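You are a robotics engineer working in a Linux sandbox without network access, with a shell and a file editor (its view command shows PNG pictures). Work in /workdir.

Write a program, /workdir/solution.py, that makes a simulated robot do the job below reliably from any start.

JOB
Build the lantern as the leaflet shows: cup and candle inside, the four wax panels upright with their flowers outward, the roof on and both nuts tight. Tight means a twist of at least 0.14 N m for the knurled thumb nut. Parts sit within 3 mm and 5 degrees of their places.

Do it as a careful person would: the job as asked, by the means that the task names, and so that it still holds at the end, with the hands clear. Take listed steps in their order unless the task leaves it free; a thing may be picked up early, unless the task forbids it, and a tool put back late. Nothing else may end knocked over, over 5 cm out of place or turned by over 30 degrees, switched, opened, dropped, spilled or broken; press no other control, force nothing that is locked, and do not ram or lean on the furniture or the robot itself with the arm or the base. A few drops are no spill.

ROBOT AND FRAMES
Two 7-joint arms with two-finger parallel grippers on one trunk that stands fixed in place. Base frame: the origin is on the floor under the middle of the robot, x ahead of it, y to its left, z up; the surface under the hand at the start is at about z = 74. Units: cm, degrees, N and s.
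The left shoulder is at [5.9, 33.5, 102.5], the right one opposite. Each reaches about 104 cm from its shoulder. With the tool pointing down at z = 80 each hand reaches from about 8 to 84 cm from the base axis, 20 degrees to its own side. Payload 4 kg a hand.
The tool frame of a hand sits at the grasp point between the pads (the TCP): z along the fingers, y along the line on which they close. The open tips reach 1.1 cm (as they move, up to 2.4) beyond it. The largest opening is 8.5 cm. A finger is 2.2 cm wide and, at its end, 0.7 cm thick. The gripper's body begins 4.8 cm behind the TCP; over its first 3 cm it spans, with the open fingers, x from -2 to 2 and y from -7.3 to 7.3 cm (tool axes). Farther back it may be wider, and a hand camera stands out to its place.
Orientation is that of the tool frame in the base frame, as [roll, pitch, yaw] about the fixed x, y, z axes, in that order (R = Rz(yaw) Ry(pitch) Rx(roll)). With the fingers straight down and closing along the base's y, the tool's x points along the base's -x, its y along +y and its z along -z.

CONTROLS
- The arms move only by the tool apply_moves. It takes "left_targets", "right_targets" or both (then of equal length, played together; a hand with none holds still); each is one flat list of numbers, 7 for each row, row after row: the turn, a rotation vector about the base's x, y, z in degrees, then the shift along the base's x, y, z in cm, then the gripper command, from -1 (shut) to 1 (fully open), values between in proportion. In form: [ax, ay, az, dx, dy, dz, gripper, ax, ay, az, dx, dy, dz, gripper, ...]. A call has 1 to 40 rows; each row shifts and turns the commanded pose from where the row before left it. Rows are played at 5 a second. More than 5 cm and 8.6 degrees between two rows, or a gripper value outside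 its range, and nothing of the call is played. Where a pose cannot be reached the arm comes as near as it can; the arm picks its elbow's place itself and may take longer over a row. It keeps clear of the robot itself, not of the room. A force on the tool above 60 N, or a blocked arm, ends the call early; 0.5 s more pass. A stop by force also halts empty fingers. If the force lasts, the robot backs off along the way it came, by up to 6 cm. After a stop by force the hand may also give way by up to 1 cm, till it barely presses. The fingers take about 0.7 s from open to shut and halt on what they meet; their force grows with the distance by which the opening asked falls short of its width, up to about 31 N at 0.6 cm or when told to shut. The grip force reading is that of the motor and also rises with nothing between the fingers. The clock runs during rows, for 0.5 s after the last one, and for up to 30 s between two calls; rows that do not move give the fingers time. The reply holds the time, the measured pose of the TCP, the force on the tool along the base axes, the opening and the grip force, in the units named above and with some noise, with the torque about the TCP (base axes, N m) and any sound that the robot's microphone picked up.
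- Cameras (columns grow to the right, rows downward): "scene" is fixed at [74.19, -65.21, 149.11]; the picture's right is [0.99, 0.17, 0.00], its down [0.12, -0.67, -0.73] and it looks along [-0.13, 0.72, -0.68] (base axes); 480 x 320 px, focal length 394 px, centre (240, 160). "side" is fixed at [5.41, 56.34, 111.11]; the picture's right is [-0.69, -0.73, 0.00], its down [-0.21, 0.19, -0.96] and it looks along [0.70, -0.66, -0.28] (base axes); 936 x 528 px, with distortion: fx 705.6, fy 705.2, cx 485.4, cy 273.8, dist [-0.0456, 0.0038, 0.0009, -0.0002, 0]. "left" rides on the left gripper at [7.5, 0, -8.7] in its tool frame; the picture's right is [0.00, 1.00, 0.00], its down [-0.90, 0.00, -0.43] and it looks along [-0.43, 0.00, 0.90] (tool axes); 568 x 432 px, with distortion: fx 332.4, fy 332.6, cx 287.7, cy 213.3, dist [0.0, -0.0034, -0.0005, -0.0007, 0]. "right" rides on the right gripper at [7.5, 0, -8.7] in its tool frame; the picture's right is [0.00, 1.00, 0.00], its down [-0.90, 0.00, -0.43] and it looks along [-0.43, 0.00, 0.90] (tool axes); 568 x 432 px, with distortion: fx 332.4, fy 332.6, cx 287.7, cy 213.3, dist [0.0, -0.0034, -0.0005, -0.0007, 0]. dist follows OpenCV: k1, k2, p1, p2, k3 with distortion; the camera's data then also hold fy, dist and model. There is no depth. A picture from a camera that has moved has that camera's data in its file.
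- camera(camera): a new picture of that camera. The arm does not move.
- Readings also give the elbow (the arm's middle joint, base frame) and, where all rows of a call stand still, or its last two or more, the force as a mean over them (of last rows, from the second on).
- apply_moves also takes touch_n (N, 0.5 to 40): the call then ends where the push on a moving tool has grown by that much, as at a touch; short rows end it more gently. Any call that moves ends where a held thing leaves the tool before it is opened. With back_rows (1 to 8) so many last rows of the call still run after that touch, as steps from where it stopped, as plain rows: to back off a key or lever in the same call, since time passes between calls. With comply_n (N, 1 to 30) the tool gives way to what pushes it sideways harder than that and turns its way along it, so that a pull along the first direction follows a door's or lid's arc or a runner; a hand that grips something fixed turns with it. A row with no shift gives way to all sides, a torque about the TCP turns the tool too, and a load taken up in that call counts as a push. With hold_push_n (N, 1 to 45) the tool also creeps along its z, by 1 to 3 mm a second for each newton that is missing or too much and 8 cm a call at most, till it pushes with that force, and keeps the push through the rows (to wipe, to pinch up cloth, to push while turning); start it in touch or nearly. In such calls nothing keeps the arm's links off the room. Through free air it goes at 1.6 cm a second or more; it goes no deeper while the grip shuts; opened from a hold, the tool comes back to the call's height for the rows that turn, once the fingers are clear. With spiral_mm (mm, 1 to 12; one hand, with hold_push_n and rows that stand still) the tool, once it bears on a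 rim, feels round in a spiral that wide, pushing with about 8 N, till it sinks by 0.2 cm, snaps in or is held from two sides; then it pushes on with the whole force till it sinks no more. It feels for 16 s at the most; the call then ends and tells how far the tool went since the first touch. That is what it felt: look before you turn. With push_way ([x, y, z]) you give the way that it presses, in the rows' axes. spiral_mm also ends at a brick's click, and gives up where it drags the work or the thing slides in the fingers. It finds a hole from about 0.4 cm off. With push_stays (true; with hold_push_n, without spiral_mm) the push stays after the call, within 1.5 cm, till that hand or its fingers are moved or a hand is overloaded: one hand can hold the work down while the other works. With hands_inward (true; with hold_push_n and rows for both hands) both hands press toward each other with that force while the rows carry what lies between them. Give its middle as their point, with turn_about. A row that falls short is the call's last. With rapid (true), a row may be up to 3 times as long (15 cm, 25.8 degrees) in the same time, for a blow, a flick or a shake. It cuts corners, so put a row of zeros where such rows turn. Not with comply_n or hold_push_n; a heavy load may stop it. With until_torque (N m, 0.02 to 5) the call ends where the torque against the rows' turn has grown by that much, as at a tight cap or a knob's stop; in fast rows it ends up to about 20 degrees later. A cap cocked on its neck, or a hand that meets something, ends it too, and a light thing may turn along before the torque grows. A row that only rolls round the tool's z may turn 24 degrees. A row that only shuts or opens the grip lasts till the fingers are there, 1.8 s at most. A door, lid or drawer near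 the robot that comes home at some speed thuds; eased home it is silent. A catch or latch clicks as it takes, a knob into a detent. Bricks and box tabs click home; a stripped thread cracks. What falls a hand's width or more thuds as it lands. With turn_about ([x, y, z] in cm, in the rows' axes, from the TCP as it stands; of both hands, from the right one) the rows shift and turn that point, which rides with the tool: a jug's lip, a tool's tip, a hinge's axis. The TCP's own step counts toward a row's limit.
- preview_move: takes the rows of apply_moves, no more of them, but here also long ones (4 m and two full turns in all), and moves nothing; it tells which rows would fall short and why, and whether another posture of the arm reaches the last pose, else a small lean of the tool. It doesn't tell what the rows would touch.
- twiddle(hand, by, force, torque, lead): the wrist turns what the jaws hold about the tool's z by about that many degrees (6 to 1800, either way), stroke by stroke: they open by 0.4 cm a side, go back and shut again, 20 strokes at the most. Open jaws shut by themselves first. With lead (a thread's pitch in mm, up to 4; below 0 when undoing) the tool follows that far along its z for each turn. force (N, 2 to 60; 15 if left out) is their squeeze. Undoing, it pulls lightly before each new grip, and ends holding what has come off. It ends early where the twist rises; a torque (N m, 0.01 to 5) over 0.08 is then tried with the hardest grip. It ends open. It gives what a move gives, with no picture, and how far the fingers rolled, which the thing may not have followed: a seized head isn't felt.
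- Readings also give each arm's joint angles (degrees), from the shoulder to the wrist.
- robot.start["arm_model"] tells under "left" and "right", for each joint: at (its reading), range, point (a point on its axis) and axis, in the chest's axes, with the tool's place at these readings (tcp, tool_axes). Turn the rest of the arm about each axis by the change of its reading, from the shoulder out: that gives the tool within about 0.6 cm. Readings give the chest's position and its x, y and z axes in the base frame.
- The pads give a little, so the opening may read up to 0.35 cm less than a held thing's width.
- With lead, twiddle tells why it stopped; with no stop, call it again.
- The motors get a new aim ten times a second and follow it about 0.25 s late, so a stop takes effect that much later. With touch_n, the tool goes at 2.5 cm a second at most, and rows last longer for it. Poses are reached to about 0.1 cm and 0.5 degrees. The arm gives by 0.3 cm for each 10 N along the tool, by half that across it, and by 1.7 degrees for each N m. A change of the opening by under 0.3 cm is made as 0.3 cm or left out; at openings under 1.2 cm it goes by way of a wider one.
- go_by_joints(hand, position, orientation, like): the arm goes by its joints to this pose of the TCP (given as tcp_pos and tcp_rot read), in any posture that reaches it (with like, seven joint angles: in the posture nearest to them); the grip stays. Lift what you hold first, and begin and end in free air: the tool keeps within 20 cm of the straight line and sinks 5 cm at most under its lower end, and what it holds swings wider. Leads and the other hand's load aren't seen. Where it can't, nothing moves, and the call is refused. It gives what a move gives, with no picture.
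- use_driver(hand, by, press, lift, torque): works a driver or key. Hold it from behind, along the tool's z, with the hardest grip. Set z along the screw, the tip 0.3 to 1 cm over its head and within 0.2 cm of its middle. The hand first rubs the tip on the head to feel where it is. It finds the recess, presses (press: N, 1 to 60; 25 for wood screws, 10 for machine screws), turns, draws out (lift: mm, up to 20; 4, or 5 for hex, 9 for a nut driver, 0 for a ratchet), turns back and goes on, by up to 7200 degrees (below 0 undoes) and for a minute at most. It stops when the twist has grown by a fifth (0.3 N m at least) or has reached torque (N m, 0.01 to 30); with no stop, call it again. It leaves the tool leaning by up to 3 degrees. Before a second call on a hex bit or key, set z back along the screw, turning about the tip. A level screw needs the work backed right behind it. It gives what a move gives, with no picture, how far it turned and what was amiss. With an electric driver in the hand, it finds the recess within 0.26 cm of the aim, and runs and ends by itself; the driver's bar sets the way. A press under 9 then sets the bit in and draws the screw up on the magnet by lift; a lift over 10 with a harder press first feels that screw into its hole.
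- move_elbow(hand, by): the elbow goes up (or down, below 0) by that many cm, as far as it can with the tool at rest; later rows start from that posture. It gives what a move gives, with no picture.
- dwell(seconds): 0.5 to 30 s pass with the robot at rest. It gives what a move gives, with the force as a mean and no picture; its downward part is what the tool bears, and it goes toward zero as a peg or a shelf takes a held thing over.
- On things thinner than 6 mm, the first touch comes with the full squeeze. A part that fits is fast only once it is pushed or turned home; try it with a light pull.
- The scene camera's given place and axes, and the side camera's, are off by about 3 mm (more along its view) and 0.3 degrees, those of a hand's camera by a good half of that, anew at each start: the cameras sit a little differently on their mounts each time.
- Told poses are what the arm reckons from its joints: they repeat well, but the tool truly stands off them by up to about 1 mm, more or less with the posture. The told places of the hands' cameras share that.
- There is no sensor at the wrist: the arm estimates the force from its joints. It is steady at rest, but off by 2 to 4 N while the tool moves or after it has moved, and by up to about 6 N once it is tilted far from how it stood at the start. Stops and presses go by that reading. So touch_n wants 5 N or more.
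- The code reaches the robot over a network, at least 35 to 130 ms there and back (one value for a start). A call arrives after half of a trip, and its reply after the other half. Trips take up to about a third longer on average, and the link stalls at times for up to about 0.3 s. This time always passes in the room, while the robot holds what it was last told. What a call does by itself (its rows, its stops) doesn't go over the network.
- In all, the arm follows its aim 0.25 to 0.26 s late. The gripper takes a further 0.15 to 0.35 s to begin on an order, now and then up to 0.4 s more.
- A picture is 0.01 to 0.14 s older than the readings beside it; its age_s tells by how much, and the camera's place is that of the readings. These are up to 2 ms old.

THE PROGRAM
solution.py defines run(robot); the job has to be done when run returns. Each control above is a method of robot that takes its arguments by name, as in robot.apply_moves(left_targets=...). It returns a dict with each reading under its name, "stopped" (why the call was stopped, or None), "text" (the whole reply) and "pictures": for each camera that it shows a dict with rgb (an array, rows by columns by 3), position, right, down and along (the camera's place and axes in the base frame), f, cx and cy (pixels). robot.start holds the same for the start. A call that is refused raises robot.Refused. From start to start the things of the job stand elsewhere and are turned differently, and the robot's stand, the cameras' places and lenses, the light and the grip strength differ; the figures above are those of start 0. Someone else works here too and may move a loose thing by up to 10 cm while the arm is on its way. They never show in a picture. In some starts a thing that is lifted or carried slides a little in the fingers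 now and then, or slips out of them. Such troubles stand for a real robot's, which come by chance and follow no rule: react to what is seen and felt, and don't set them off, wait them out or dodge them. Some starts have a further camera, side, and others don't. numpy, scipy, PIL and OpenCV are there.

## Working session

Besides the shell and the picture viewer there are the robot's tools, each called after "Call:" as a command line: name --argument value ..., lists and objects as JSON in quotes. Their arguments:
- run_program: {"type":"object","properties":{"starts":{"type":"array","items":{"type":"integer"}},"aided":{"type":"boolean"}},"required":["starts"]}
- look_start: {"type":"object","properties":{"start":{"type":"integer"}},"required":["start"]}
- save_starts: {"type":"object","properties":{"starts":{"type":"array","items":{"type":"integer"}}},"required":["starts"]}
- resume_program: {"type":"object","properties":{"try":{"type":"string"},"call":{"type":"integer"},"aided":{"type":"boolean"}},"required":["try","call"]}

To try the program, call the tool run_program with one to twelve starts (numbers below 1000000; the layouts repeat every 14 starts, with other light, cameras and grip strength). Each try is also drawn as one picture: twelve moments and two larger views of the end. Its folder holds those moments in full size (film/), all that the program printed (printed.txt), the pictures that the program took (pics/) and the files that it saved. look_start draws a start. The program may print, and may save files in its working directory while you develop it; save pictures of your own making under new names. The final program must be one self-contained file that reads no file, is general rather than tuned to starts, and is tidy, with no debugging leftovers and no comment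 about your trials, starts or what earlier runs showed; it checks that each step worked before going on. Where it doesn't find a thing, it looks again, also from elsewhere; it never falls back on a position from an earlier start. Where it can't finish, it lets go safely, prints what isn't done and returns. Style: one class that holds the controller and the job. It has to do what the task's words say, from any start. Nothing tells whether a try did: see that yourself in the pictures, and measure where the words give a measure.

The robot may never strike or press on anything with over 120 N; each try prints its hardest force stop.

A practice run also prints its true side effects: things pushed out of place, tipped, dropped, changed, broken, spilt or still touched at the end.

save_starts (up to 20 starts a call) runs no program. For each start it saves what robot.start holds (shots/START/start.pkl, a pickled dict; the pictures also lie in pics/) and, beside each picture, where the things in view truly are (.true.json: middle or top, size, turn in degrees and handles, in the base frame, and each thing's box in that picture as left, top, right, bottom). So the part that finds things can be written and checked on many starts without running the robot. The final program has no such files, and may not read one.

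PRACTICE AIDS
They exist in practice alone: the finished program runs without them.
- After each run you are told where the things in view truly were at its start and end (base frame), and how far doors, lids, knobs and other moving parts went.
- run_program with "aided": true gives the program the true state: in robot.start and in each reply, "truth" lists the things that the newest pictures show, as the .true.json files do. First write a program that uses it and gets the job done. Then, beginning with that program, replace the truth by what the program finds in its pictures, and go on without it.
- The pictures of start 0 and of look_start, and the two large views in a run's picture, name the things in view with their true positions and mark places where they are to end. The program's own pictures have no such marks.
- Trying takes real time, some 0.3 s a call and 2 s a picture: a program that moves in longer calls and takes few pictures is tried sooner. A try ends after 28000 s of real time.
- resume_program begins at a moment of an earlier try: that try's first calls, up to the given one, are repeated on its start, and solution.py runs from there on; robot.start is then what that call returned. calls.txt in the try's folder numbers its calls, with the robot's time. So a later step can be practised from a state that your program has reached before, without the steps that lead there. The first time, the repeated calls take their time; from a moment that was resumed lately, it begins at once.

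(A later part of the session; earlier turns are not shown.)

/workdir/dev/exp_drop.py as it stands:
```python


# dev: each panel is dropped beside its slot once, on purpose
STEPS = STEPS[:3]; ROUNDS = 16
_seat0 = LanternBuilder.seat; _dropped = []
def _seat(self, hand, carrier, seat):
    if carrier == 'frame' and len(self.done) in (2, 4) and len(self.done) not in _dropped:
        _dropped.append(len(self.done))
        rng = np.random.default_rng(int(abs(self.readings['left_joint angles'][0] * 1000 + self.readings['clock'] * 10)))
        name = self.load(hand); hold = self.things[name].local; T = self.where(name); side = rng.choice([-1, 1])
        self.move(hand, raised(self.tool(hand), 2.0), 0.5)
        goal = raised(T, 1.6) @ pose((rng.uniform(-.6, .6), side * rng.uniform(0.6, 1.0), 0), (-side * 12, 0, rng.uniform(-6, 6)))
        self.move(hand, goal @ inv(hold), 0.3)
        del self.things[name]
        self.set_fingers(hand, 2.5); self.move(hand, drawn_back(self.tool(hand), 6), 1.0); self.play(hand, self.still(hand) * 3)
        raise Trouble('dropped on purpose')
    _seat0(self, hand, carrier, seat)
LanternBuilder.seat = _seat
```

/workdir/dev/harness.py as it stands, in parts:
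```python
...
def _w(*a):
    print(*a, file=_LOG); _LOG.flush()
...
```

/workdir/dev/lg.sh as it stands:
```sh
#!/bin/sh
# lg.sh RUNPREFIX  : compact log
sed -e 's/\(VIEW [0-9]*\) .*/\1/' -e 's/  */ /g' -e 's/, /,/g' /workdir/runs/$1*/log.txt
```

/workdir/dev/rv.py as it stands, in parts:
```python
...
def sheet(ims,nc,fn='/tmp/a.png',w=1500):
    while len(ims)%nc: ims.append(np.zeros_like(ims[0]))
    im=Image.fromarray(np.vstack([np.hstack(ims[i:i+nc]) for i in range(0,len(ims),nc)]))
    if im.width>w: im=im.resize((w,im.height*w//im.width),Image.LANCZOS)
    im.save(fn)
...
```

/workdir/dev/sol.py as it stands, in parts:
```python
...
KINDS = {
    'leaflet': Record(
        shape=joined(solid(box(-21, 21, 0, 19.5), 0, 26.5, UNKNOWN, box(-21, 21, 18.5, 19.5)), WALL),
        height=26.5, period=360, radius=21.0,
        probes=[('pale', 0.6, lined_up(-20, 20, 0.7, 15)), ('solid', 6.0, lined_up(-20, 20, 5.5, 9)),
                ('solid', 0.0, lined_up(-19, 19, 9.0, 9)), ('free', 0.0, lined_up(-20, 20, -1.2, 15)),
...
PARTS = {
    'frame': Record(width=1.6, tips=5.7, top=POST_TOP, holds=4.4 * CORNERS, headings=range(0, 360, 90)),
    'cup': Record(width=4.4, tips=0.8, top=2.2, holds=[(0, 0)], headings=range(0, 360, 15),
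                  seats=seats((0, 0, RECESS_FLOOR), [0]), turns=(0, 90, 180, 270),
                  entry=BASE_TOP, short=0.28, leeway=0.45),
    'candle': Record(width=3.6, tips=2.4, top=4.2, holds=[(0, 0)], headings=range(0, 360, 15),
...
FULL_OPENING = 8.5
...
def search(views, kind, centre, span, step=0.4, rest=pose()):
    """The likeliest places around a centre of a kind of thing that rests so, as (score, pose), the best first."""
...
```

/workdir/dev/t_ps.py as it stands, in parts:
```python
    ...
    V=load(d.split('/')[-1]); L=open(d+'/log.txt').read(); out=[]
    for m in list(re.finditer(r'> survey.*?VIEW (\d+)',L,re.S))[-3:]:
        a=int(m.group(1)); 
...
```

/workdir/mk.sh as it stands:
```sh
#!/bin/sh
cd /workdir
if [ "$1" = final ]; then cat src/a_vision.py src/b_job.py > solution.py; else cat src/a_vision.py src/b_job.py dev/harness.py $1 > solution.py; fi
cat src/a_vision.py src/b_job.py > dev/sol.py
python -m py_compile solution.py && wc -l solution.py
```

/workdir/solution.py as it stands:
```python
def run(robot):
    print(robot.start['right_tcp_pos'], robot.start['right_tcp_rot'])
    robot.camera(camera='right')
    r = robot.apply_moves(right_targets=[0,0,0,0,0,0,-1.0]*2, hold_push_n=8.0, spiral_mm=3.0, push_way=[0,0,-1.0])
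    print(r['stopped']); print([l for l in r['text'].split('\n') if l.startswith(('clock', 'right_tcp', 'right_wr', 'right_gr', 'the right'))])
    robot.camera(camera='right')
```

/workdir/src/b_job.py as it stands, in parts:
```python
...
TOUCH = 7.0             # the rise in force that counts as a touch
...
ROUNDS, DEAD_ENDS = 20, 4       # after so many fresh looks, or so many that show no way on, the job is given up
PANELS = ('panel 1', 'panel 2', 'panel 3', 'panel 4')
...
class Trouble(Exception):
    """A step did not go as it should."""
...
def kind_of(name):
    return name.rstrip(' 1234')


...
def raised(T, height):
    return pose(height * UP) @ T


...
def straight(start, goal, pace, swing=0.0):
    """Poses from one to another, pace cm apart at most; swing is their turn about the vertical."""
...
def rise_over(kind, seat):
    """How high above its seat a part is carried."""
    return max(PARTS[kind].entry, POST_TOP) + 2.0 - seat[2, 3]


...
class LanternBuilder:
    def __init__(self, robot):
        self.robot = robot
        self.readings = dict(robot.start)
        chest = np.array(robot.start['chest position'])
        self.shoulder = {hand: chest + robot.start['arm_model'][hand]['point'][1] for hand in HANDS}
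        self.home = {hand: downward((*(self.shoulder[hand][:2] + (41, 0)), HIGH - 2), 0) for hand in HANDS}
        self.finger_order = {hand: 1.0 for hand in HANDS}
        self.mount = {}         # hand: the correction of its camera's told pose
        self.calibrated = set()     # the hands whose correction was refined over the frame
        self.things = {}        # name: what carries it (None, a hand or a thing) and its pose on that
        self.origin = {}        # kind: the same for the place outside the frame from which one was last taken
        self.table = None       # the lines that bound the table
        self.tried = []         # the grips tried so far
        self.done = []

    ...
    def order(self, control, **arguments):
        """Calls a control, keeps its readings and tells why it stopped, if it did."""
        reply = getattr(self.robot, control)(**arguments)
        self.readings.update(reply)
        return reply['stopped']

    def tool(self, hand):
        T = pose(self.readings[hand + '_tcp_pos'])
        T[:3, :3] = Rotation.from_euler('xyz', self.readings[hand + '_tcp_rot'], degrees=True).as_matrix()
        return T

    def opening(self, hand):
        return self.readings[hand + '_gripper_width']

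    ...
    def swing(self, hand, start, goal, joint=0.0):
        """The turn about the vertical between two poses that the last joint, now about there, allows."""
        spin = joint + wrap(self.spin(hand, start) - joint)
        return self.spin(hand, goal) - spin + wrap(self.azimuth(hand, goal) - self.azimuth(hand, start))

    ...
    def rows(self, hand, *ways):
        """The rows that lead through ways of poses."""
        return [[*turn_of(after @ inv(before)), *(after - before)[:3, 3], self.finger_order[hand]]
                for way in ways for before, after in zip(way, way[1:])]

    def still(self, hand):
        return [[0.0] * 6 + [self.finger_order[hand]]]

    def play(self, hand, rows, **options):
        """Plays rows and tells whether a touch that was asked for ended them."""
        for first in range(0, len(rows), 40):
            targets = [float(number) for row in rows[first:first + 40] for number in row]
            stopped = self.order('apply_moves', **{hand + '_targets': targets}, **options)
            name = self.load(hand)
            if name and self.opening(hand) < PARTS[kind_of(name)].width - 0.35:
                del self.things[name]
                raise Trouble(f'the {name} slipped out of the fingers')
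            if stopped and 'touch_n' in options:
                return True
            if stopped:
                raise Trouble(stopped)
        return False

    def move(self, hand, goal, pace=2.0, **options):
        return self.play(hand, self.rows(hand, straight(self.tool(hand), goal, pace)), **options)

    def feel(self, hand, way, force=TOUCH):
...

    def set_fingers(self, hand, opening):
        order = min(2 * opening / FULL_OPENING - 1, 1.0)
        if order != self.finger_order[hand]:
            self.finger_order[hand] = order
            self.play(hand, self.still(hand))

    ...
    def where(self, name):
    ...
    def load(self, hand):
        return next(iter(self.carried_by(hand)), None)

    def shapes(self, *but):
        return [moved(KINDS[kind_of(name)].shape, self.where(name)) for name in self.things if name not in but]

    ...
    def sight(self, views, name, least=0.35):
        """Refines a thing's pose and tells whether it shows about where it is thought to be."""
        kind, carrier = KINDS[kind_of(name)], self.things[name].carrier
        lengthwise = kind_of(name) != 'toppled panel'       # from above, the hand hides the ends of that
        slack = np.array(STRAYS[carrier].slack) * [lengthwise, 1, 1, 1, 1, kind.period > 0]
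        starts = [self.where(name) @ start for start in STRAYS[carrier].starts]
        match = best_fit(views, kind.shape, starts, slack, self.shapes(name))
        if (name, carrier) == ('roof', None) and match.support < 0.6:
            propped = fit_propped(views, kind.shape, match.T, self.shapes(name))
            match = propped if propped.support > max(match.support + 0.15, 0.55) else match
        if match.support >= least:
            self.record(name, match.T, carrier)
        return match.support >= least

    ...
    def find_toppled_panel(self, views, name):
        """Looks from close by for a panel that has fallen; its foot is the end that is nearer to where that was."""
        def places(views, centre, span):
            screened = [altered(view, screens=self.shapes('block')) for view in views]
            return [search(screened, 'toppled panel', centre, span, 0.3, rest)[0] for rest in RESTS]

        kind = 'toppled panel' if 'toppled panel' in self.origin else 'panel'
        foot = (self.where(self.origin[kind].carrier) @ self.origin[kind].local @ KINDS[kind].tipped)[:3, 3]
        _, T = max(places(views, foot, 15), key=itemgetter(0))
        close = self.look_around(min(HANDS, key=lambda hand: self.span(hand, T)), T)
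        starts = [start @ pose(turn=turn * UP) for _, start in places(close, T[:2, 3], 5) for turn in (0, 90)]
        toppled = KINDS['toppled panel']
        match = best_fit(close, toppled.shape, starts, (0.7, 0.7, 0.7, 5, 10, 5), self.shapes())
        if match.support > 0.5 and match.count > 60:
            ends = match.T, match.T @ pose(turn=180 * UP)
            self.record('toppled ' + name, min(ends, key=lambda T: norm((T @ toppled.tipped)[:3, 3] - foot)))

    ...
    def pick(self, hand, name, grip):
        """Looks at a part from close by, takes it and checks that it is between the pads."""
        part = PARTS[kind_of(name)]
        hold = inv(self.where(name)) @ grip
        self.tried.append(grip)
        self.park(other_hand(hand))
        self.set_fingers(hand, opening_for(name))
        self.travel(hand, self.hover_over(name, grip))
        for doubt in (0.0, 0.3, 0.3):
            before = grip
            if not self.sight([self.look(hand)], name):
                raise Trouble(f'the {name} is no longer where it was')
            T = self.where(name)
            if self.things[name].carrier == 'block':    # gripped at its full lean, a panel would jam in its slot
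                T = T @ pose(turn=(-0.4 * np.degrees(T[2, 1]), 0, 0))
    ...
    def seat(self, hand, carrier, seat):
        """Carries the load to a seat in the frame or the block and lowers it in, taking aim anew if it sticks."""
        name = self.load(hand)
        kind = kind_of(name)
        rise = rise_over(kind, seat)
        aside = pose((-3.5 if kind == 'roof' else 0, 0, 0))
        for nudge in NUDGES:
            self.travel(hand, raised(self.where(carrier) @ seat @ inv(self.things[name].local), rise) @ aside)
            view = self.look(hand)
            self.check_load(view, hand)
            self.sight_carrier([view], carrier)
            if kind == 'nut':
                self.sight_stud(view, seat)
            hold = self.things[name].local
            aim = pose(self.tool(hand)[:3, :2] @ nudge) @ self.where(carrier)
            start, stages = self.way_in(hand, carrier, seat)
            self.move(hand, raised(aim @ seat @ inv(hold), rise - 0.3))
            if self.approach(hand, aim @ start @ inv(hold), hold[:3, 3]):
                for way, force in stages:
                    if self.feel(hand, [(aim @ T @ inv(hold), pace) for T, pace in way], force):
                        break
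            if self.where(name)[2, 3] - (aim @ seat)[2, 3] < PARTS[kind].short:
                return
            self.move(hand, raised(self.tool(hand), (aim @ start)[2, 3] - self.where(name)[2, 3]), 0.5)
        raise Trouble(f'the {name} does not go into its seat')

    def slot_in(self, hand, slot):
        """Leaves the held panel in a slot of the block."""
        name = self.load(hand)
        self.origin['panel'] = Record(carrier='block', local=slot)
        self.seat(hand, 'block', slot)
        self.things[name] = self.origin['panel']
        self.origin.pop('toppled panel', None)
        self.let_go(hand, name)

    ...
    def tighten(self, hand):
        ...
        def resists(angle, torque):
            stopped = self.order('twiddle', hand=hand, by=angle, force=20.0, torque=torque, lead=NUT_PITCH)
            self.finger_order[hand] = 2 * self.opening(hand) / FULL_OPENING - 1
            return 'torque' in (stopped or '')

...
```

View /tmp/a.png

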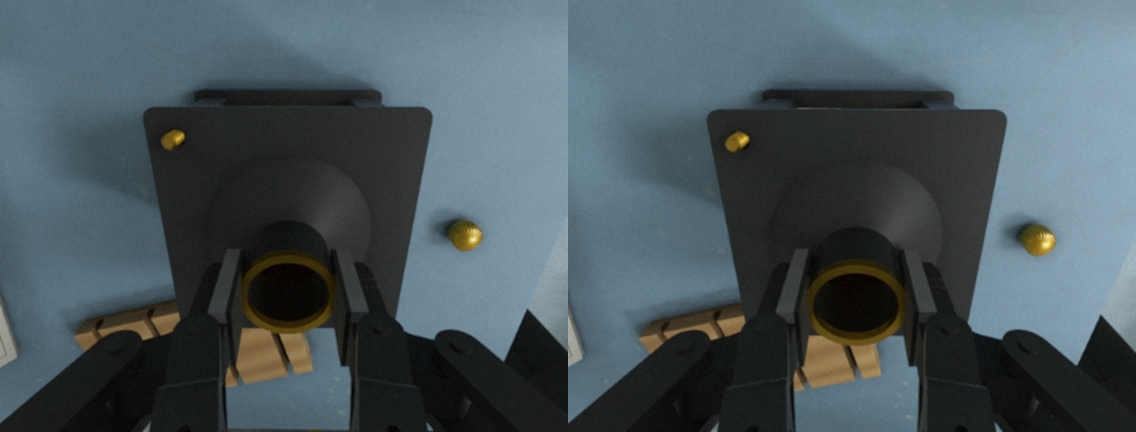

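```bash
cd /workdir && python - <<'E'
p='src/b_job.py'; s=open(p).read()
def rep(a,b):
    global s
    assert s.count(a)==1,(s.count(a),a)
    s=s.replace(a,b)
rep('''        """Plays rows and tells whether a touch that was asked for ended them."""
        for first in range(0, len(rows), 40):
            targets = [float(number) for row in rows[first:first + 40] for number in row]
            stopped = self.order('apply_moves', **{hand + '_targets': targets}, **options)
            name = self.load(hand)
            if name and self.opening(hand) < PARTS[kind_of(name)].width - 0.35:
                del self.things[name]
                raise Trouble(f'the {name} slipped out of the fingers')
            if stopped and 'touch_n' in options:
                return True
''','''        """Plays rows and tells whether what the options feel for ended them."""
        name = self.load(hand)
        for first in range(0, len(rows), 40):
            self.note_foot(name)
            targets = [float(number) for row in rows[first:first + 40] for number in row]
            stopped = self.order('apply_moves', **{hand + '_targets': targets}, **options)
            if name and ('left the tool' in stopped or self.opening(hand) < PARTS[kind_of(name)].width - 0.35):
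                del self.things[name]
                raise Trouble(f'the {name} slipped out of the fingers')
            if stopped and options:
                return True
''')
rep('''        return reply['stopped']
''','''        return reply['stopped'] or ''
''')
rep('''            return 'torque' in (stopped or '')''','''            return 'torque' in stopped''')
rep('''    def move(self, hand, goal, pace=2.0, **options):
        return self.play(hand, self.rows(hand, straight(self.tool(hand), goal, pace)), **options)
''','''    def move(self, hand, goal, pace=2.0):
        self.play(hand, self.rows(hand, straight(self.tool(hand), goal, pace)))
''')
rep('''    def set_fingers(self, hand, opening):''','''    def feel_round(self, hand, radius):
        """Presses the load on a rim and feels for the hole in a spiral."""
        self.play(hand, 2 * self.still(hand), hold_push_n=TOUCH + 1, spiral_mm=10.0 * radius, push_way=[0.0, 0.0, -1.0])

    def set_fingers(self, hand, opening):''')
rep('''    def shapes(self, *but):''','''    def note_foot(self, name):
        if name and 'panel' in name:
            self.panel_foot = (self.where(name) @ KINDS[kind_of(name)].tipped)[:3, 3]

    def shapes(self, *but):''')
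rep('''        self.table = None       # the lines''','''        self.panel_foot = None      # where the foot of the panel that was last handled was
        self.table = None       # the lines''')
rep('''        kind = 'toppled panel' if 'toppled panel' in self.origin else 'panel'
        foot = (self.where(self.origin[kind].carrier) @ self.origin[kind].local @ KINDS[kind].tipped)[:3, 3]
        _, T = max(places(views, foot, 15), key=itemgetter(0))
''','''        toppled, foot = KINDS['toppled panel'], self.panel_foot
        _, T = max(places(views, foot, 15), key=itemgetter(0))
''')
rep('''        toppled = KINDS['toppled panel']
        match = best_fit''','''        match = best_fit''')
rep('''        self.origin.pop('toppled panel', None)
''','')
rep('''        self.tried.append(grip)
''','''        self.tried.append(grip)
        self.note_foot(name)
''')
rep('''        name = self.load(hand)
        kind = kind_of(name)
        rise = rise_over(kind, seat)
''','''        def seated():
            return self.where(name)[2, 3] - (self.where(carrier) @ seat)[2, 3] < PARTS[kind].short

        name = self.load(hand)
        kind = kind_of(name)
        rise = rise_over(kind, seat)
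''')
rep('''            if self.where(name)[2, 3] - (aim @ seat)[2, 3] < PARTS[kind].short:
                return
''','''            if len(stages) == 1 and not seated():
                self.feel_round(hand, 0.6 if carrier == 'block' else 0.3)
            if seated():
                return
''')
open(p,'w').write(s)
E
grep -n "origin" src/b_job.py; ./mk.sh dev/exp_drop.py; awk 'length>120' solution.py | head -3 | cut -c1-80
```

```text
102:        self.origin = {}        # kind: the same for the place outside the frame from which one was last taken
418:        least = 0.5 if 'panel' in self.origin else 0.25
443:        handled = [name for name in self.next_parts() if kind_of(name) in self.origin]
765:            self.origin[kind_of(name)] = self.things[name]
788:        self.origin[kind_of(name)] = self.things[name]
833:        self.origin['panel'] = Record(carrier='block', local=slot)
835:        self.things[name] = self.origin['panel']
841:        origin = self.origin[kind_of(name)]
842:        if origin.carrier is None:
843:            self.set_down(hand, origin.local, self.free_height(name))
845:            self.slot_in(hand, origin.local)
1791 solution.py
_SH={'lantern frame':'frame','candle cup':'cup','votive candle':'candle','flower
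                _VIEWS.append(dict(hand=k['camera'], picture=r['pictures'][k['ca
                                   things={n: b.where(n) for n in b.things}, car
```

```bash
cd /workdir && python - <<'E'
p='src/b_job.py'; s=open(p).read()
def rep(a,b):
    global s
    assert s.count(a)==1,(s.count(a),a)
    s=s.replace(a,b)
rep('''            if len(stages) == 1 and not seated():
''','''            if (kind, carrier) != ('panel', 'frame') and not seated():
''')
open(p,'w').write(s)
E
cat > dev/exp_drop.py <<'E'


# dev: panels are let slip on purpose on their way to the frame
STEPS = (PANELS,); ROUNDS = 14
_seat0 = LanternBuilder.seat; _dropped = []
def _seat(self, hand, carrier, seat):
    if carrier == 'frame' and len(self.done) in (0, 2) and len(self.done) not in _dropped:
        _dropped.append(len(self.done))
        rng = np.random.default_rng(int(abs(self.readings['left_joint angles'][0] * 1000 + self.readings['clock'] * 10)))
        name = self.load(hand); start = self.tool(hand)
        goal = raised(self.where(carrier) @ seat @ inv(self.things[name].local), rise_over('panel', seat))
        up = raised(start, goal[2, 3] - start[2, 3])
        joint = self.readings[hand + '_joint angles'][6] * (1 if hand == 'right' else -1)
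        rows = self.rows(hand, straight(start, up, 2.5), straight(up, goal, 3.5, self.swing(hand, up, goal, joint)))
        k = int(rng.integers(3, 6)); rows = rows[:k + 3]
        for r in rows[k:]: r[6] = 2 * 1.3 / FULL_OPENING - 1
        _w(f'  DROP {name} row {k}')
        self.note_foot(name); del self.things[name]
        self.order('apply_moves', **{hand + '_targets': [float(x) for r in rows for x in r]})
        self.finger_order[hand] = 2 * 1.3 / FULL_OPENING - 1
        self.order('dwell', seconds=1.0)
        raise Trouble('dropped on purpose')
    _seat0(self, hand, carrier, seat)
LanternBuilder.seat = _seat
E
./mk.sh dev/exp_drop.py
```

```text
1797 solution.py
```

Call:
run_program --starts '[0,2,3,5,7,9,11,12]' --aided true

```text
start 0: the program ran to its end; ended at 1088 s after 514 calls; force stops 0; side effects: none; picture: runs/045_start0/film.png
truly, at the start (base frame, cm): lantern frame middle [67.8, 8.7, 79.0], turned -160.0 degrees; candle cup middle [64.6, -17.5, 75.1], turned 61.0 degrees; votive candle middle [71.1, -21.2, 76.7], turned -114.0 degrees; flower wax panel middle [51.1, 16.0, 78.2], turned -40.0 degrees; flower wax panel middle [54.1, 19.6, 78.2], turned -40.0 degrees; flower wax panel middle [57.2, 23.3, 78.2], turned -40.0 degrees; flower wax panel middle [60.3, 27.0, 78.2], turned -40.0 degrees; lantern roof middle [83.4, -9.5, 76.3], turned -53.0 degrees; knurled thumb nut middle [59.7, -4.6, 74.8], turned 74.0 degrees; knurled thumb nut middle [79.6, 0.6, 74.8], turned -45.0 degrees; slotted panel block middle [55.7, 21.5, 75.0], turned -40.0 degrees; lantern leaflet middle [80.9, 29.8, 87.3], turned -40.0 degrees
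truly, at the end (base frame, cm): lantern frame middle [60.7, 6.6, 79.0], turned -132.0 degrees; candle cup middle [64.6, -17.5, 75.1], turned 61.0 degrees; votive candle middle [71.1, -21.2, 76.7], turned -114.0 degrees; flower wax panel middle [57.8, 3.3, 79.0], turned -42.0 degrees; flower wax panel middle [63.9, 3.6, 79.0], turned 48.0 degrees; flower wax panel middle [63.6, 9.8, 79.0], turned 138.0 degrees; flower wax panel middle [57.4, 9.6, 79.0], turned -131.0 degrees; lantern roof middle [83.4, -9.5, 76.3], turned -53.0 degrees; knurled thumb nut middle [59.7, -4.6, 74.8], turned 74.0 degrees; knurled thumb nut middle [79.6, 0.6, 74.8], turned -45.0 degrees; slotted panel block middle [55.2, 20.8, 75.0], turned -40.0 degrees; lantern leaflet middle [80.9, 29.8, 87.3], turned -40.0 degrees
Setback: dropped on purpose.
Setback: the fingers missed the panel 1.
Setback: the fingers missed the panel 1.
Setback: the fingers missed the panel 1.
Setback: the fingers missed the panel 1.
Setback: the fingers missed the panel 1.
Setback: dropped on purpose.
The lantern is built.

start 2: the program ran to its end; ended at 746 s after 318 calls; force stops 0; side effects: none; picture: runs/045_start2/film.png
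truly, at the start (base frame, cm): lantern frame middle [56.0, 0.9, 79.0], turned 135.0 degrees; candle cup middle [62.3, 18.0, 75.1], turned 93.0 degrees; votive candle middle [54.0, -15.1, 76.7], turned 150.0 degrees; flower wax panel middle [39.8, 2.4, 78.2], turned -39.0 degrees; flower wax panel middle [42.8, 6.2, 78.2], turned -39.0 degrees; flower wax panel middle [45.8, 9.9, 78.2], turned -39.0 degrees; flower wax panel middle [48.8, 13.7, 78.2], turned -39.0 degrees; lantern roof middle [70.8, -4.2, 76.3], turned -139.0 degrees; knurled thumb nut middle [59.5, 26.9, 74.8], turned 136.0 degrees; knurled thumb nut middle [65.1, 5.2, 74.8], turned 59.0 degrees; slotted panel block middle [44.3, 8.0, 75.0], turned -39.0 degrees
truly, at the end (base frame, cm): lantern frame middle [56.0, 0.9, 79.0], turned 135.0 degrees; candle cup middle [62.3, 18.0, 75.1], turned 93.0 degrees; votive candle middle [54.0, -15.1, 76.7], turned 150.0 degrees; flower wax panel middle [52.9, -2.1, 79.0], turned -45.0 degrees; flower wax panel middle [45.1, 4.0, 78.2], turned -39.0 degrees; flower wax panel middle [46.7, 9.0, 79.6], turned -52.0 degrees; flower wax panel middle [59.2, -2.2, 79.0], turned 45.0 degrees; lantern roof middle [70.8, -4.2, 76.3], turned -139.0 degrees; knurled thumb nut middle [59.5, 26.9, 74.8], turned 136.0 degrees; knurled thumb nut middle [65.1, 5.2, 74.8], turned 59.0 degrees; slotted panel block middle [44.3, 8.0, 75.0], turned -39.0 degrees
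Setback: dropped on purpose.
Setback: dropped on purpose.
Setback: there is no way to put the toppled panel 2 where it is needed.
Setback: the panel 2 was not found.
Setback: the panel 2 was not found.
Setback: the panel 2 was not found.
Not done: panel 2, panel 4.

start 3: the program ran to its end; ended at 508 s after 270 calls; force stops 0; side effects: none; picture: runs/045_start3/film.png
truly, at the start (base frame, cm): lantern frame middle [60.0, 0.0, 79.0], turned -58.0 degrees; candle cup middle [71.6, -29.1, 75.1], turned -77.0 degrees; votive candle middle [71.2, 5.1, 76.7], turned 126.0 degrees; flower wax panel middle [49.4, 10.0, 78.2], turned -28.0 degrees; flower wax panel middle [51.7, 14.3, 78.2], turned -28.0 degrees; flower wax panel middle [53.9, 18.5, 78.2], turned -28.0 degrees; flower wax panel middle [56.2, 22.8, 78.2], turned -28.0 degrees; lantern roof middle [79.3, -13.1, 76.3], turned 161.0 degrees; knurled thumb nut middle [34.5, 4.5, 74.8], turned 148.0 degrees; knurled thumb nut middle [46.3, -6.6, 74.8], turned -38.0 degrees; slotted panel block middle [52.8, 16.4, 75.0], turned -28.0 degrees; lantern leaflet middle [84.0, 20.3, 87.3], turned -50.0 degrees
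truly, at the end (base frame, cm): lantern frame middle [57.7, -1.1, 79.0], turned -59.0 degrees; candle cup middle [71.6, -29.1, 75.1], turned -77.0 degrees; votive candle middle [71.2, 5.1, 76.7], turned 126.0 degrees; flower wax panel middle [60.0, -4.8, 79.0], turned 31.0 degrees; flower wax panel middle [55.5, 2.7, 79.0], turned -149.0 degrees; flower wax panel middle [61.4, 1.2, 79.0], turned 121.0 degrees; flower wax panel middle [54.0, -3.4, 79.0], turned -59.0 degrees; lantern roof middle [79.3, -13.1, 76.3], turned 161.0 degrees; knurled thumb nut middle [34.5, 4.5, 74.8], turned 148.0 degrees; knurled thumb nut middle [46.3, -6.6, 74.8], turned -38.0 degrees; slotted panel block middle [52.8, 16.8, 75.0], turned -30.0 degrees; lantern leaflet middle [84.0, 20.3, 87.3], turned -50.0 degrees
Setback: dropped on purpose.
Setback: dropped on purpose.
The lantern is built.

start 5: the program ran to its end; ended at 446 s after 238 calls; force stops 0; side effects: none; picture: runs/045_start5/film.png
truly, at the start (base frame, cm): lantern frame middle [58.8, -5.4, 79.0], turned 166.0 degrees; candle cup middle [74.8, -13.4, 75.1], turned -21.0 degrees; votive candle middle [81.3, -10.0, 76.7], turned 125.0 degrees; flower wax panel middle [42.1, 5.1, 78.2], turned -62.0 degrees; flower wax panel middle [46.4, 7.4, 78.2], turned -62.0 degrees; flower wax panel middle [50.6, 9.6, 78.2], turned -62.0 degrees; flower wax panel middle [54.9, 11.8, 78.2], turned -62.0 degrees; lantern roof middle [70.9, -33.4, 76.3], turned -38.0 degrees; knurled thumb nut middle [57.7, -21.9, 74.8], turned 84.0 degrees; knurled thumb nut middle [36.5, -2.3, 74.8], turned 171.0 degrees; slotted panel block middle [48.5, 8.5, 75.0], turned -62.0 degrees; lantern leaflet middle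 [86.3, 10.6, 87.3], turned -41.0 degrees
truly, at the end (base frame, cm): lantern frame middle [58.8, -5.4, 79.0], turned 166.0 degrees; candle cup middle [74.8, -13.4, 75.1], turned -21.0 degrees; votive candle middle [81.3, -10.0, 76.7], turned 125.0 degrees; flower wax panel middle [57.6, -9.6, 79.0], turned -14.0 degrees; flower wax panel middle [63.0, -6.4, 79.0], turned 76.0 degrees; flower wax panel middle [54.5, -4.4, 79.0], turned -104.0 degrees; flower wax panel middle [59.9, -1.1, 79.0], turned 166.0 degrees; lantern roof middle [70.9, -33.4, 76.3], turned -38.0 degrees; knurled thumb nut middle [57.7, -21.9, 74.8], turned 84.0 degrees; knurled thumb nut middle [36.5, -2.3, 74.8], turned 171.0 degrees; slotted panel block middle [48.2, 8.4, 75.0], turned -62.0 degrees
Setback: dropped on purpose.
Setback: dropped on purpose.
The lantern is built.

start 7: the program ran to its end; ended at 652 s after 230 calls; force stops 0; side effects: none; picture: runs/045_start7/film.png
truly, at the start (base frame, cm): lantern frame middle [73.3, 15.5, 79.0], turned 173.0 degrees; candle cup middle [61.2, -9.4, 75.1], turned 131.0 degrees; votive candle middle [56.1, 6.5, 76.7], turned 137.0 degrees; flower wax panel middle [47.2, 15.6, 78.2], turned -55.0 degrees; flower wax panel middle [51.1, 18.4, 78.2], turned -55.0 degrees; flower wax panel middle [55.1, 21.2, 78.2], turned -55.0 degrees; flower wax panel middle [59.0, 23.9, 78.2], turned -55.0 degrees; lantern roof middle [86.8, -3.5, 76.3], turned -44.0 degrees; knurled thumb nut middle [92.3, 4.7, 74.8], turned -58.0 degrees; knurled thumb nut middle [69.5, -4.5, 74.8], turned 137.0 degrees; slotted panel block middle [53.1, 19.8, 75.0], turned -55.0 degrees
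truly, at the end (base frame, cm): lantern frame middle [64.9, 12.2, 79.0], turned -142.0 degrees; candle cup middle [61.2, -9.4, 75.1], turned 131.0 degrees; votive candle middle [56.1, 6.5, 76.7], turned 137.0 degrees; flower wax panel middle [50.5, 16.4, 79.1], turned -55.0 degrees; flower wax panel middle [51.4, 18.6, 78.2], turned -55.0 degrees; flower wax panel middle [55.1, 21.2, 78.2], turned -55.0 degrees; flower wax panel middle [59.0, 23.9, 78.2], turned -55.0 degrees; lantern roof middle [86.8, -3.5, 76.3], turned -44.0 degrees; knurled thumb nut middle [92.3, 4.7, 74.8], turned -58.0 degrees; knurled thumb nut middle [69.5, -4.5, 74.8], turned 137.0 degrees; slotted panel block middle [53.1, 19.8, 75.0], turned -55.0 degrees
Setback: dropped on purpose.
Setback: there is no way to put the frame where it is needed.
Setback: there is no way to put the frame where it is needed.
Setback: there is no way to put the frame where it is needed.
Setback: there is no way to put the frame where it is needed.
Not done: panel 1, panel 2, panel 3, panel 4.

start 9: the program ran to its end; ended at 1549 s after 689 calls; force stops 0; side effects: none; picture: runs/045_start9/film.png
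truly, at the start (base frame, cm): lantern frame middle [61.0, -22.5, 79.0], turned -133.0 degrees; candle cup middle [59.9, -6.6, 75.1], turned 62.0 degrees; votive candle middle [63.1, 6.4, 76.7], turned 1.0 degrees; flower wax panel middle [39.1, 11.1, 78.2], turned -73.0 degrees; flower wax panel middle [43.7, 12.5, 78.2], turned -73.0 degrees; flower wax panel middle [48.3, 13.8, 78.2], turned -73.0 degrees; flower wax panel middle [52.9, 15.2, 78.2], turned -73.0 degrees; lantern roof middle [74.9, -14.1, 76.3], turned -110.0 degrees; knurled thumb nut middle [64.9, -0.5, 74.8], turned 128.0 degrees; knurled thumb nut middle [54.4, -3.7, 74.8], turned 168.0 degrees; slotted panel block middle [46.0, 13.2, 75.0], turned -73.0 degrees; lantern leaflet middle [80.1, 18.0, 87.3], turned -39.0 degrees
truly, at the end (base frame, cm): lantern frame middle [44.3, -6.8, 79.0], turned -145.0 degrees; candle cup middle [59.9, -6.6, 75.1], turned 62.0 degrees; votive candle middle [63.1, 6.4, 76.7], turned 1.0 degrees; flower wax panel middle [41.9, -3.2, 79.0], turned -145.0 degrees; flower wax panel middle [40.7, -9.3, 79.0], turned -55.0 degrees; flower wax panel middle [44.0, 12.3, 76.2], turned -75.0 degrees; flower wax panel middle [66.0, -27.0, 74.2], turned 17.0 degrees; lantern roof middle [54.1, -18.0, 76.3], turned -51.0 degrees; knurled thumb nut middle [64.9, -0.5, 74.8], turned 128.0 degrees; knurled thumb nut middle [54.4, -3.7, 74.8], turned 168.0 degrees; slotted panel block middle [45.0, 12.9, 75.0], turned -75.0 degrees; lantern leaflet middle [80.1, 18.0, 87.3], turned -39.0 degrees
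Setback: dropped on purpose.
Setback: the fingers missed the panel 1.
Setback: the fingers missed the panel 1.
Setback: the fingers missed the panel 1.
Setback: the fingers missed the panel 1.
Setback: the fingers missed the panel 1.
Setback: the fingers missed the panel 1.
Setback: dropped on purpose.
Not done: panel 1, panel 4.

start 11: the program ran to its end; ended at 419 s after 223 calls; force stops 0; side effects: none; picture: runs/045_start11/film.png
truly, at the start (base frame, cm): lantern frame middle [67.7, 5.3, 79.0], turned -129.0 degrees; candle cup middle [80.1, -8.3, 75.1], turned 64.0 degrees; votive candle middle [57.6, -13.8, 76.7], turned 85.0 degrees; flower wax panel middle [40.2, -1.7, 78.2], turned -36.0 degrees; flower wax panel middle [43.0, 2.2, 78.2], turned -36.0 degrees; flower wax panel middle [45.9, 6.0, 78.2], turned -36.0 degrees; flower wax panel middle [48.7, 9.9, 78.2], turned -36.0 degrees; lantern roof middle [72.3, -28.7, 76.3], turned -138.0 degrees; knurled thumb nut middle [56.6, -6.3, 74.8], turned 98.0 degrees; knurled thumb nut middle [69.2, -8.1, 74.8], turned -153.0 degrees; slotted panel block middle [44.5, 4.1, 75.0], turned -36.0 degrees; lantern leaflet middle [77.1, 25.7, 87.3], turned -51.0 degrees
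truly, at the end (base frame, cm): lantern frame middle [60.7, 4.2, 79.0], turned -115.0 degrees; candle cup middle [80.1, -8.3, 75.1], turned 64.0 degrees; votive candle middle [57.6, -13.8, 76.7], turned 85.0 degrees; flower wax panel middle [64.7, 2.3, 79.0], turned 65.0 degrees; flower wax panel middle [62.5, 8.2, 79.0], turned 156.0 degrees; flower wax panel middle [58.9, 0.1, 79.0], turned -24.0 degrees; flower wax panel middle [56.6, 6.0, 79.0], turned -115.0 degrees; lantern roof middle [72.3, -28.7, 76.3], turned -138.0 degrees; knurled thumb nut middle [56.6, -6.3, 74.8], turned 98.0 degrees; knurled thumb nut middle [69.2, -8.1, 74.8], turned -153.0 degrees; lantern leaflet middle [77.1, 25.7, 87.3], turned -51.0 degrees; slotted panel block middle [44.2, 4.1, 75.0], turned -35.0 degrees
Setback: dropped on purpose.
Setback: dropped on purpose.
The lantern is built.

start 12: the program ran to its end; ended at 567 s after 270 calls; force stops 0; side effects: none; picture: runs/045_start12/film.png
truly, at the start (base frame, cm): lantern frame middle [70.5, 1.1, 79.0], turned 30.0 degrees; candle cup middle [86.8, -17.9, 75.1], turned -159.0 degrees; votive candle middle [55.2, -7.3, 76.7], turned -57.0 degrees; flower wax panel middle [50.6, 13.1, 78.2], turned -36.0 degrees; flower wax panel middle [53.4, 17.0, 78.2], turned -36.0 degrees; flower wax panel middle [56.3, 20.8, 78.2], turned -36.0 degrees; flower wax panel middle [59.1, 24.7, 78.2], turned -36.0 degrees; lantern roof middle [90.3, -4.4, 76.3], turned -28.0 degrees; knurled thumb nut middle [56.6, -13.4, 74.8], turned 119.0 degrees; knurled thumb nut middle [71.9, -15.5, 74.8], turned 112.0 degrees; slotted panel block middle [54.8, 18.9, 75.0], turned -36.0 degrees; lantern leaflet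 middle [81.4, 30.2, 87.3], turned -51.0 degrees
truly, at the end (base frame, cm): lantern frame middle [61.0, 4.2, 79.0], turned 45.0 degrees; candle cup middle [86.8, -17.9, 75.1], turned -159.0 degrees; votive candle middle [55.2, -7.3, 76.7], turned -57.0 degrees; flower wax panel middle [57.8, 7.3, 79.0], turned -136.0 degrees; flower wax panel middle [53.2, 10.9, 76.2], turned -24.0 degrees; flower wax panel middle [64.0, 1.0, 79.0], turned 45.0 degrees; flower wax panel middle [57.9, 1.1, 79.0], turned -46.0 degrees; lantern roof middle [90.3, -4.4, 76.3], turned -28.0 degrees; knurled thumb nut middle [56.6, -13.4, 74.8], turned 119.0 degrees; knurled thumb nut middle [71.9, -15.5, 74.8], turned 112.0 degrees; slotted panel block middle [54.8, 18.9, 75.0], turned -36.0 degrees; lantern leaflet middle [81.4, 30.2, 87.3], turned -51.0 degrees
Setback: dropped on purpose.
Setback: dropped on purpose.
Setback: there is no way to put the toppled panel 3 where it is needed.
Setback: there is no way to put the toppled panel 3 where it is needed.
Setback: there is no way to put the toppled panel 3 where it is needed.
Setback: there is no way to put the toppled panel 3 where it is needed.
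Not done: panel 3.
```

```bash
cd /workdir; dev/lg.sh 045_start0 > /tmp/l.txt; n=$(grep -n "fingers missed" /tmp/l.txt | head -1 | cut -d: -f1); sed -n "$((n-24)),$((n))p" /tmp/l.txt | cut -c1-210 | sed -e 's/ J3,7 [-0-9.,]*//'; grep VIEW runs/045_start0/log.txt | sed -n '22,26p' | cut -c1-420
```

```text
 fit panel sup 0.98 n 150 d [-0.11 -0.07 -0.65] r [-0.06 -0.16 -0.04] -> <[63.88 3.57 75.35] y48.4 t0.2>
 fit panel sup 0.97 n 149 d [-0.09 -0.05 -1.25] r [-0.03 -0.14 -0.04] -> <[63.9 3.6 75.35] y48.4 t0.1>
 flowers side -1 0.00 area 0
 flowers side 1 0.00 area 1925
 INSPECT panel 2 [-0.13 0.04 -0.05] [-0.15 -0.06 -0.04]
 > install left panel 1 <[56.73 22.74 81.58] y-40.5 t4.3> <[0. 4.4 1.4] y180.0 t0.0>
 > pick left panel 1 <[56.73 22.74 81.58] y-40.5 t4.3>
 #150 apply l n15 t313.0 p[56.45,22.43,87.15] r[-175.9,0.1,-40.5] F[1.2,0.0,-1.0] w2.08 g0.1 
 #151 VIEW 46
 fit panel sup 0.94 n 74 d [0.19 0.23 0.02] r [ 1.61 -1.44 0.69] -> <[57.26 23.37 74.61] y-39.8 t6.5>
 fit panel sup 0.42 n 79 d [-0.2 -0.24 -0. ] r [-2.16 1.84 1.1 ] -> <[56.87 22.9 74.59] y-39.4 t2.5>
 fit panel sup 0.95 n 74 d [0.23 0.24 0.05] r [-1.31 0.98 0.71] -> <[57.29 23.38 74.64] y-39.8 t6.7>
 #152 apply l n2 t314.1 p[56.75,22.81,85.71] r[-175.9,0.1,-39.9] F[0.8,-0.3,-0.1] w2.08 g0.1 
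 #153 VIEW 47
 fit panel sup 0.92 n 81 d [-0. 0.01 0. ] r [-0.1 0.05 0.21] -> <[57.29 23.38 74.64] y-39.6 t6.6>
 fit panel sup 0.32 n 133 d [0.45 0.1 0.02] r [ 1.75 -1.51 0.9 ] -> <[57.74 23.48 74.65] y-38.9 t5.0>
 fit panel sup 0.92 n 81 d [0.03 0.03 0.01] r [-2.93 2.39 0.22] -> <[57.32 23.41 74.64] y-39.6 t6.9>
 #154 apply l n7 t316.3 p[56.99,22.99,82.42] r[-175.8,0.0,-39.4] F[0.3,0.6,-1.0] w2.08 g0.1 
 #155 apply l n1 t317.1 p[56.94,22.97,82.02] r[-175.8,0.0,-39.4] F[0.9,0.4,-1.6] w2.08 g0.1 
 #156 apply l n1 t317.9 p[57.02,22.99,81.66] r[-175.8,-0.1,-39.4] F[1.5,0.5,-1.9] w2.08 g0.0 
 #157 apply l n1 t323.5 p[56.98,23.01,81.65] r[-176.1,-0.4,-39.4] F[1.3,0.8,-1.1] w0.97 g31.0 
 > let_go left panel 1
 #158 apply l n1 t324.7 p[56.98,23.01,81.65] r[-176.1,-0.4,-39.4] F[1.2,0.7,-1.1] w2.56 g0.0 
 #159 apply l n7 t326.7 p[56.64,22.78,87.3] r[-176.1,-0.5,-39.4] F[0.7,0.7,-1.7] w2.56 g0.0 
 ! pick: the fingers missed the panel 1
    #71 VIEW 21 frame[60.7, 6.6, 79.0]y-132 cup[64.6, -17.5, 75.1]y61 candle[71.1, -21.2, 76.7]y-114 panel[51.1, 16.0, 78.2]y-40 panel[54.1, 19.6, 78.2]y-40 panel[57.0, 23.1, 78.2]y-40t6 panel[59.8, 21.2, 79.6]y-40t6 roof[83.4, -9.5, 76.3]y-53 nut[59.7, -4.6, 74.8]y74 nut[79.6, 0.6, 74.8]y-45 leaflet[80.9, 29.8, 87.3]y-40 block[55.7, 21.5, 75.0]y-40
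    #74 VIEW 22 frame[60.7, 6.6, 79.0]y-132 cup[64.6, -17.5, 75.1]y61 candle[71.1, -21.2, 76.7]y-114 panel[51.1, 16.0, 78.2]y-40 panel[54.1, 19.6, 78.2]y-40 panel[57.0, 23.1, 78.2]y-40t6 panel[59.8, 21.2, 79.6]y-40t6 roof[83.4, -9.5, 76.3]y-53 nut[59.7, -4.6, 74.8]y74 nut[79.6, 0.6, 74.8]y-45 block[55.7, 21.5, 75.0]y-40 leaflet[80.9, 29.8, 87.3]y-40
    #76 VIEW 23 frame[60.7, 6.6, 79.0]y-132 cup[64.6, -17.5, 75.1]y61 candle[71.1, -21.2, 76.7]y-114 panel[51.1, 16.0, 78.2]y-40 panel[54.1, 19.6, 78.2]y-40 panel[57.0, 23.1, 78.2]y-40t6 panel[59.8, 21.2, 79.6]y-40t6 roof[83.4, -9.5, 76.3]y-53 nut[59.7, -4.6, 74.8]y74 nut[79.6, 0.6, 74.8]y-45 block[55.7, 21.5, 75.0]y-40 leaflet[80.9, 29.8, 87.3]y-40
    #79 VIEW 24 frame[60.7, 6.6, 79.0]y-132 cup[64.6, -17.5, 75.1]y61 candle[71.1, -21.2, 76.7]y-114 panel[51.1, 16.0, 78.2]y-40 panel[54.1, 19.6, 78.2]y-40 panel[57.0, 23.1, 78.2]y-40t6 panel[59.8, 21.2, 79.6]y-40t6 roof[83.4, -9.5, 76.3]y-53 nut[59.7, -4.6, 74.8]y74 nut[79.6, 0.6, 74.8]y-45 block[55.7, 21.5, 75.0]y-40 leaflet[80.9, 29.8, 87.3]y-40
    #81 VIEW 25 frame[60.7, 6.6, 79.0]y-132 cup[64.6, -17.5, 75.1]y61 candle[71.1, -21.2, 76.7]y-114 panel[51.1, 16.0, 78.2]y-40 panel[54.1, 19.6, 78.2]y-40 panel[57.0, 23.1, 78.2]y-40t6 panel[59.8, 21.2, 79.6]y-40t6 roof[83.4, -9.5, 76.3]y-53 nut[59.7, -4.6, 74.8]y74 nut[79.6, 0.6, 74.8]y-45 block[55.7, 21.5, 75.0]y-40 leaflet[80.9, 29.8, 87.3]y-40
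```

```bash
cd /workdir && dev/lg.sh 045_start9 > /tmp/l.txt; n=$(grep -n "fingers missed" /tmp/l.txt | head -1 | cut -d: -f1); sed -n "$((n-21)),$((n))p" /tmp/l.txt | cut -c1-210 | sed -e 's/ J3,7 [-0-9.,]*//'; grep -n -E "^ (!|> (install|tip|shift|pick))" /tmp/l.txt | tail -32 | cut -c1-110
```

```text
 INSPECT panel 3 [ 0. 0.02 -0.03] [-0.06 0.07 0.28]
 > install left panel 1 <[47.92 13.6 81.6 ] y-72.8 t3.7> <[ 0. -4.4 1.4] y0.0 t0.0>
 > pick left panel 1 <[47.92 13.6 81.6 ] y-72.8 t3.7>
 #141 apply r n12 t291.5 p[46.96,-33.5,104.0] r[-179.8,-0.3,-0.2] F[-3.8,-0.4,-0.1] w2.08 g0.1 
 #142 apply l n13 t294.7 p[47.53,13.5,87.19] r[-176.2,0.0,-72.8] F[-0.9,0.7,-0.8] w2.08 g0.1 
 #143 VIEW 40
 fit panel sup 0.95 n 91 d [-0.07 0.12 -0. ] r [ 0.02 -0.01 -0.21] -> <[48.29 13.85 74.6 ] y-73.0 t3.7>
 fit panel sup 0.38 n 80 d [-0.24 0.48 0. ] r [-0.29 0.98 2.64] -> <[48.12 14.21 74.6 ] y-70.1 t1.3>
 fit panel sup 0.88 n 102 d [-0.05 0.13 -0. ] r [-1.08 3.59 -0.25] -> <[48.31 13.86 74.6 ] y-73.0 t4.0>
 #144 apply l n2 t295.9 p[47.91,13.78,85.75] r[-177.7,-0.1,-72.7] F[-0.6,-0.1,0.2] w2.08 g0.1 
 #145 VIEW 41
 fit panel sup 0.96 n 90 d [-0.03 0.05 -0. ] r [-0.08 0.23 0.16] -> <[48.25 13.9 74.6 ] y-72.8 t3.5>
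 fit panel sup 0.45 n 87 d [-0.01 0.07 -0. ] r [ 0.27 -0.78 5.56] -> <[48.27 13.92 74.6 ] y-67.4 t0.5>
 fit panel sup 0.96 n 89 d [-0.02 0.06 -0. ] r [-1.23 3.94 0.15] -> <[48.27 13.9 74.6 ] y-72.8 t3.6>
 #146 apply l n7 t298.2 p[47.92,13.79,82.31] r[-178.1,-0.1,-73.2] F[-1.0,0.1,0.3] w2.08 g0.1 
 #147 apply l n1 t299.0 p[48.01,13.85,82.02] r[-178.1,-0.1,-73.2] F[-1.2,0.3,0.5] w2.08 g0.1 
 #148 apply l n1 t299.8 p[47.99,13.82,81.59] r[-178.1,-0.1,-73.2] F[-1.1,1.6,0.5] w2.08 g0.0 
 #149 apply l n1 t305.4 p[48.01,13.83,81.6] r[-178.0,-0.1,-73.1] F[-0.9,1.3,1.3] w0.96 g29.0 
 > let_go left panel 1
 #150 apply l n1 t306.7 p[47.98,13.82,81.6] r[-178.0,-0.1,-73.1] F[-1.0,0.9,1.1] w2.57 g0.0 
 #151 apply l n7 t308.7 p[47.83,13.76,87.19] r[-177.9,-0.1,-73.1] F[0.0,-1.0,-0.6] w2.57 g0.1 
 ! pick: the fingers missed the panel 1
742: > pick right panel 1 <[47.62 13.48 81.61] y107.0 t1.4>
763: ! pick: the fingers missed the panel 1
764: ! install: the fingers missed the panel 1
878: > install left panel 1 <[47.48 13.4 81.61] y-74.2 t0.6> <[ 0. -4.4 1.4] y0.0 t0.0>
879: > pick left panel 1 <[47.48 13.4 81.61] y-74.2 t0.6>
898: ! pick: the fingers missed the panel 1
899: ! install: the fingers missed the panel 1
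1013: > install right panel 1 <[47.28 13.43 81.61] y105.9 t0.9> <[ 4.4 -0. 1.4] y90.0 t0.0>
1014: > pick right panel 1 <[47.28 13.43 81.61] y105.9 t0.9>
1035: ! pick: the fingers missed the panel 1
1036: ! install: the fingers missed the panel 1
1093: > install left panel 1 <[47.35 13.39 81.61] y-75.4 t0.6> <[ 0. -4.4 1.4] y0.0 t0.0>
1094: > pick left panel 1 <[47.35 13.39 81.61] y-75.4 t0.6>
1113: ! install: dropped on purpose
1253: > tip toppled panel 1
1254: > shift toppled panel 1 fn
1255: > pick right toppled panel 1 <[53.3 10.82 77.35] y16.3 t0.5>
1347: > tip toppled panel 1
1348: > shift toppled panel 1 fn
1349: > pick right roof <[ 74.84 -14.07 78.69] y10.1 t10.0>
1442: > tip toppled panel 1
1443: > shift toppled panel 1 fn
1444: > pick right roof <[ 72.24 -15. 78.59] y10.5 t0.0>
1537: > tip toppled panel 1
1538: > shift toppled panel 1 fn
1539: > pick right roof <[ 72.21 -15.03 78.59] y55.4 t0.0>
1633: > tip toppled panel 1
1634: > shift toppled panel 1 fn
1635: > pick right roof <[ 54.11 -17.98 78.59] y25.1 t0.0>
1728: > tip toppled panel 1
1729: > shift toppled panel 1 fn
1730: > pick right roof <[ 54.11 -17.94 78.59] y-20.9 t0.0>
```

```bash
cd /workdir/dev && python - <<'E'
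from rv import *
import re
ims=[]
for run,nth in (('045_start0',0),('045_start2',2),('045_start7',0),('045_start9',0),('045_start12',-1)):
    L=open(f'/workdir/runs/{run}/log.txt').read().split('\n')
    idx=[i for i,l in enumerate(L) if '> find_toppled_panel' in l]
    print(run,[ (int(re.search(r'VIEW (\d+)',next(l for l in L[i:] if 'VIEW' in l)).group(1))) for i in idx])
    i=idx[nth]; k=int(re.search(r'VIEW (\d+)',next(l for l in L[i:] if 'VIEW' in l)).group(1))
    V=load(run)
    for j in (k,k+1):
        im=V[j]['picture']['rgb'][:340].copy(); cv2.putText(im,f'{run[9:]}:{j}',(4,22),0,.8,(255,255,0),2); ims.append(im)
sheet(ims,4,w=1500)
E
```

```text
045_start0 [24, 33, 52, 61, 70, 79, 88, 97, 106, 115, 124, 133, 147]
045_start2 [16, 25, 44, 53, 56, 63, 72, 75, 82, 91, 94, 101, 110, 113]
045_start7 [23, 32, 39, 48, 55, 64, 71, 80]
045_start9 [18, 27, 46, 55, 64, 73, 82, 91, 100, 109, 118, 127, 136, 145, 148, 157, 160, 169, 172, 181, 184, 193, 196, 205, 208, 217, 220]
045_start12 [46, 55, 67, 74, 81]
```

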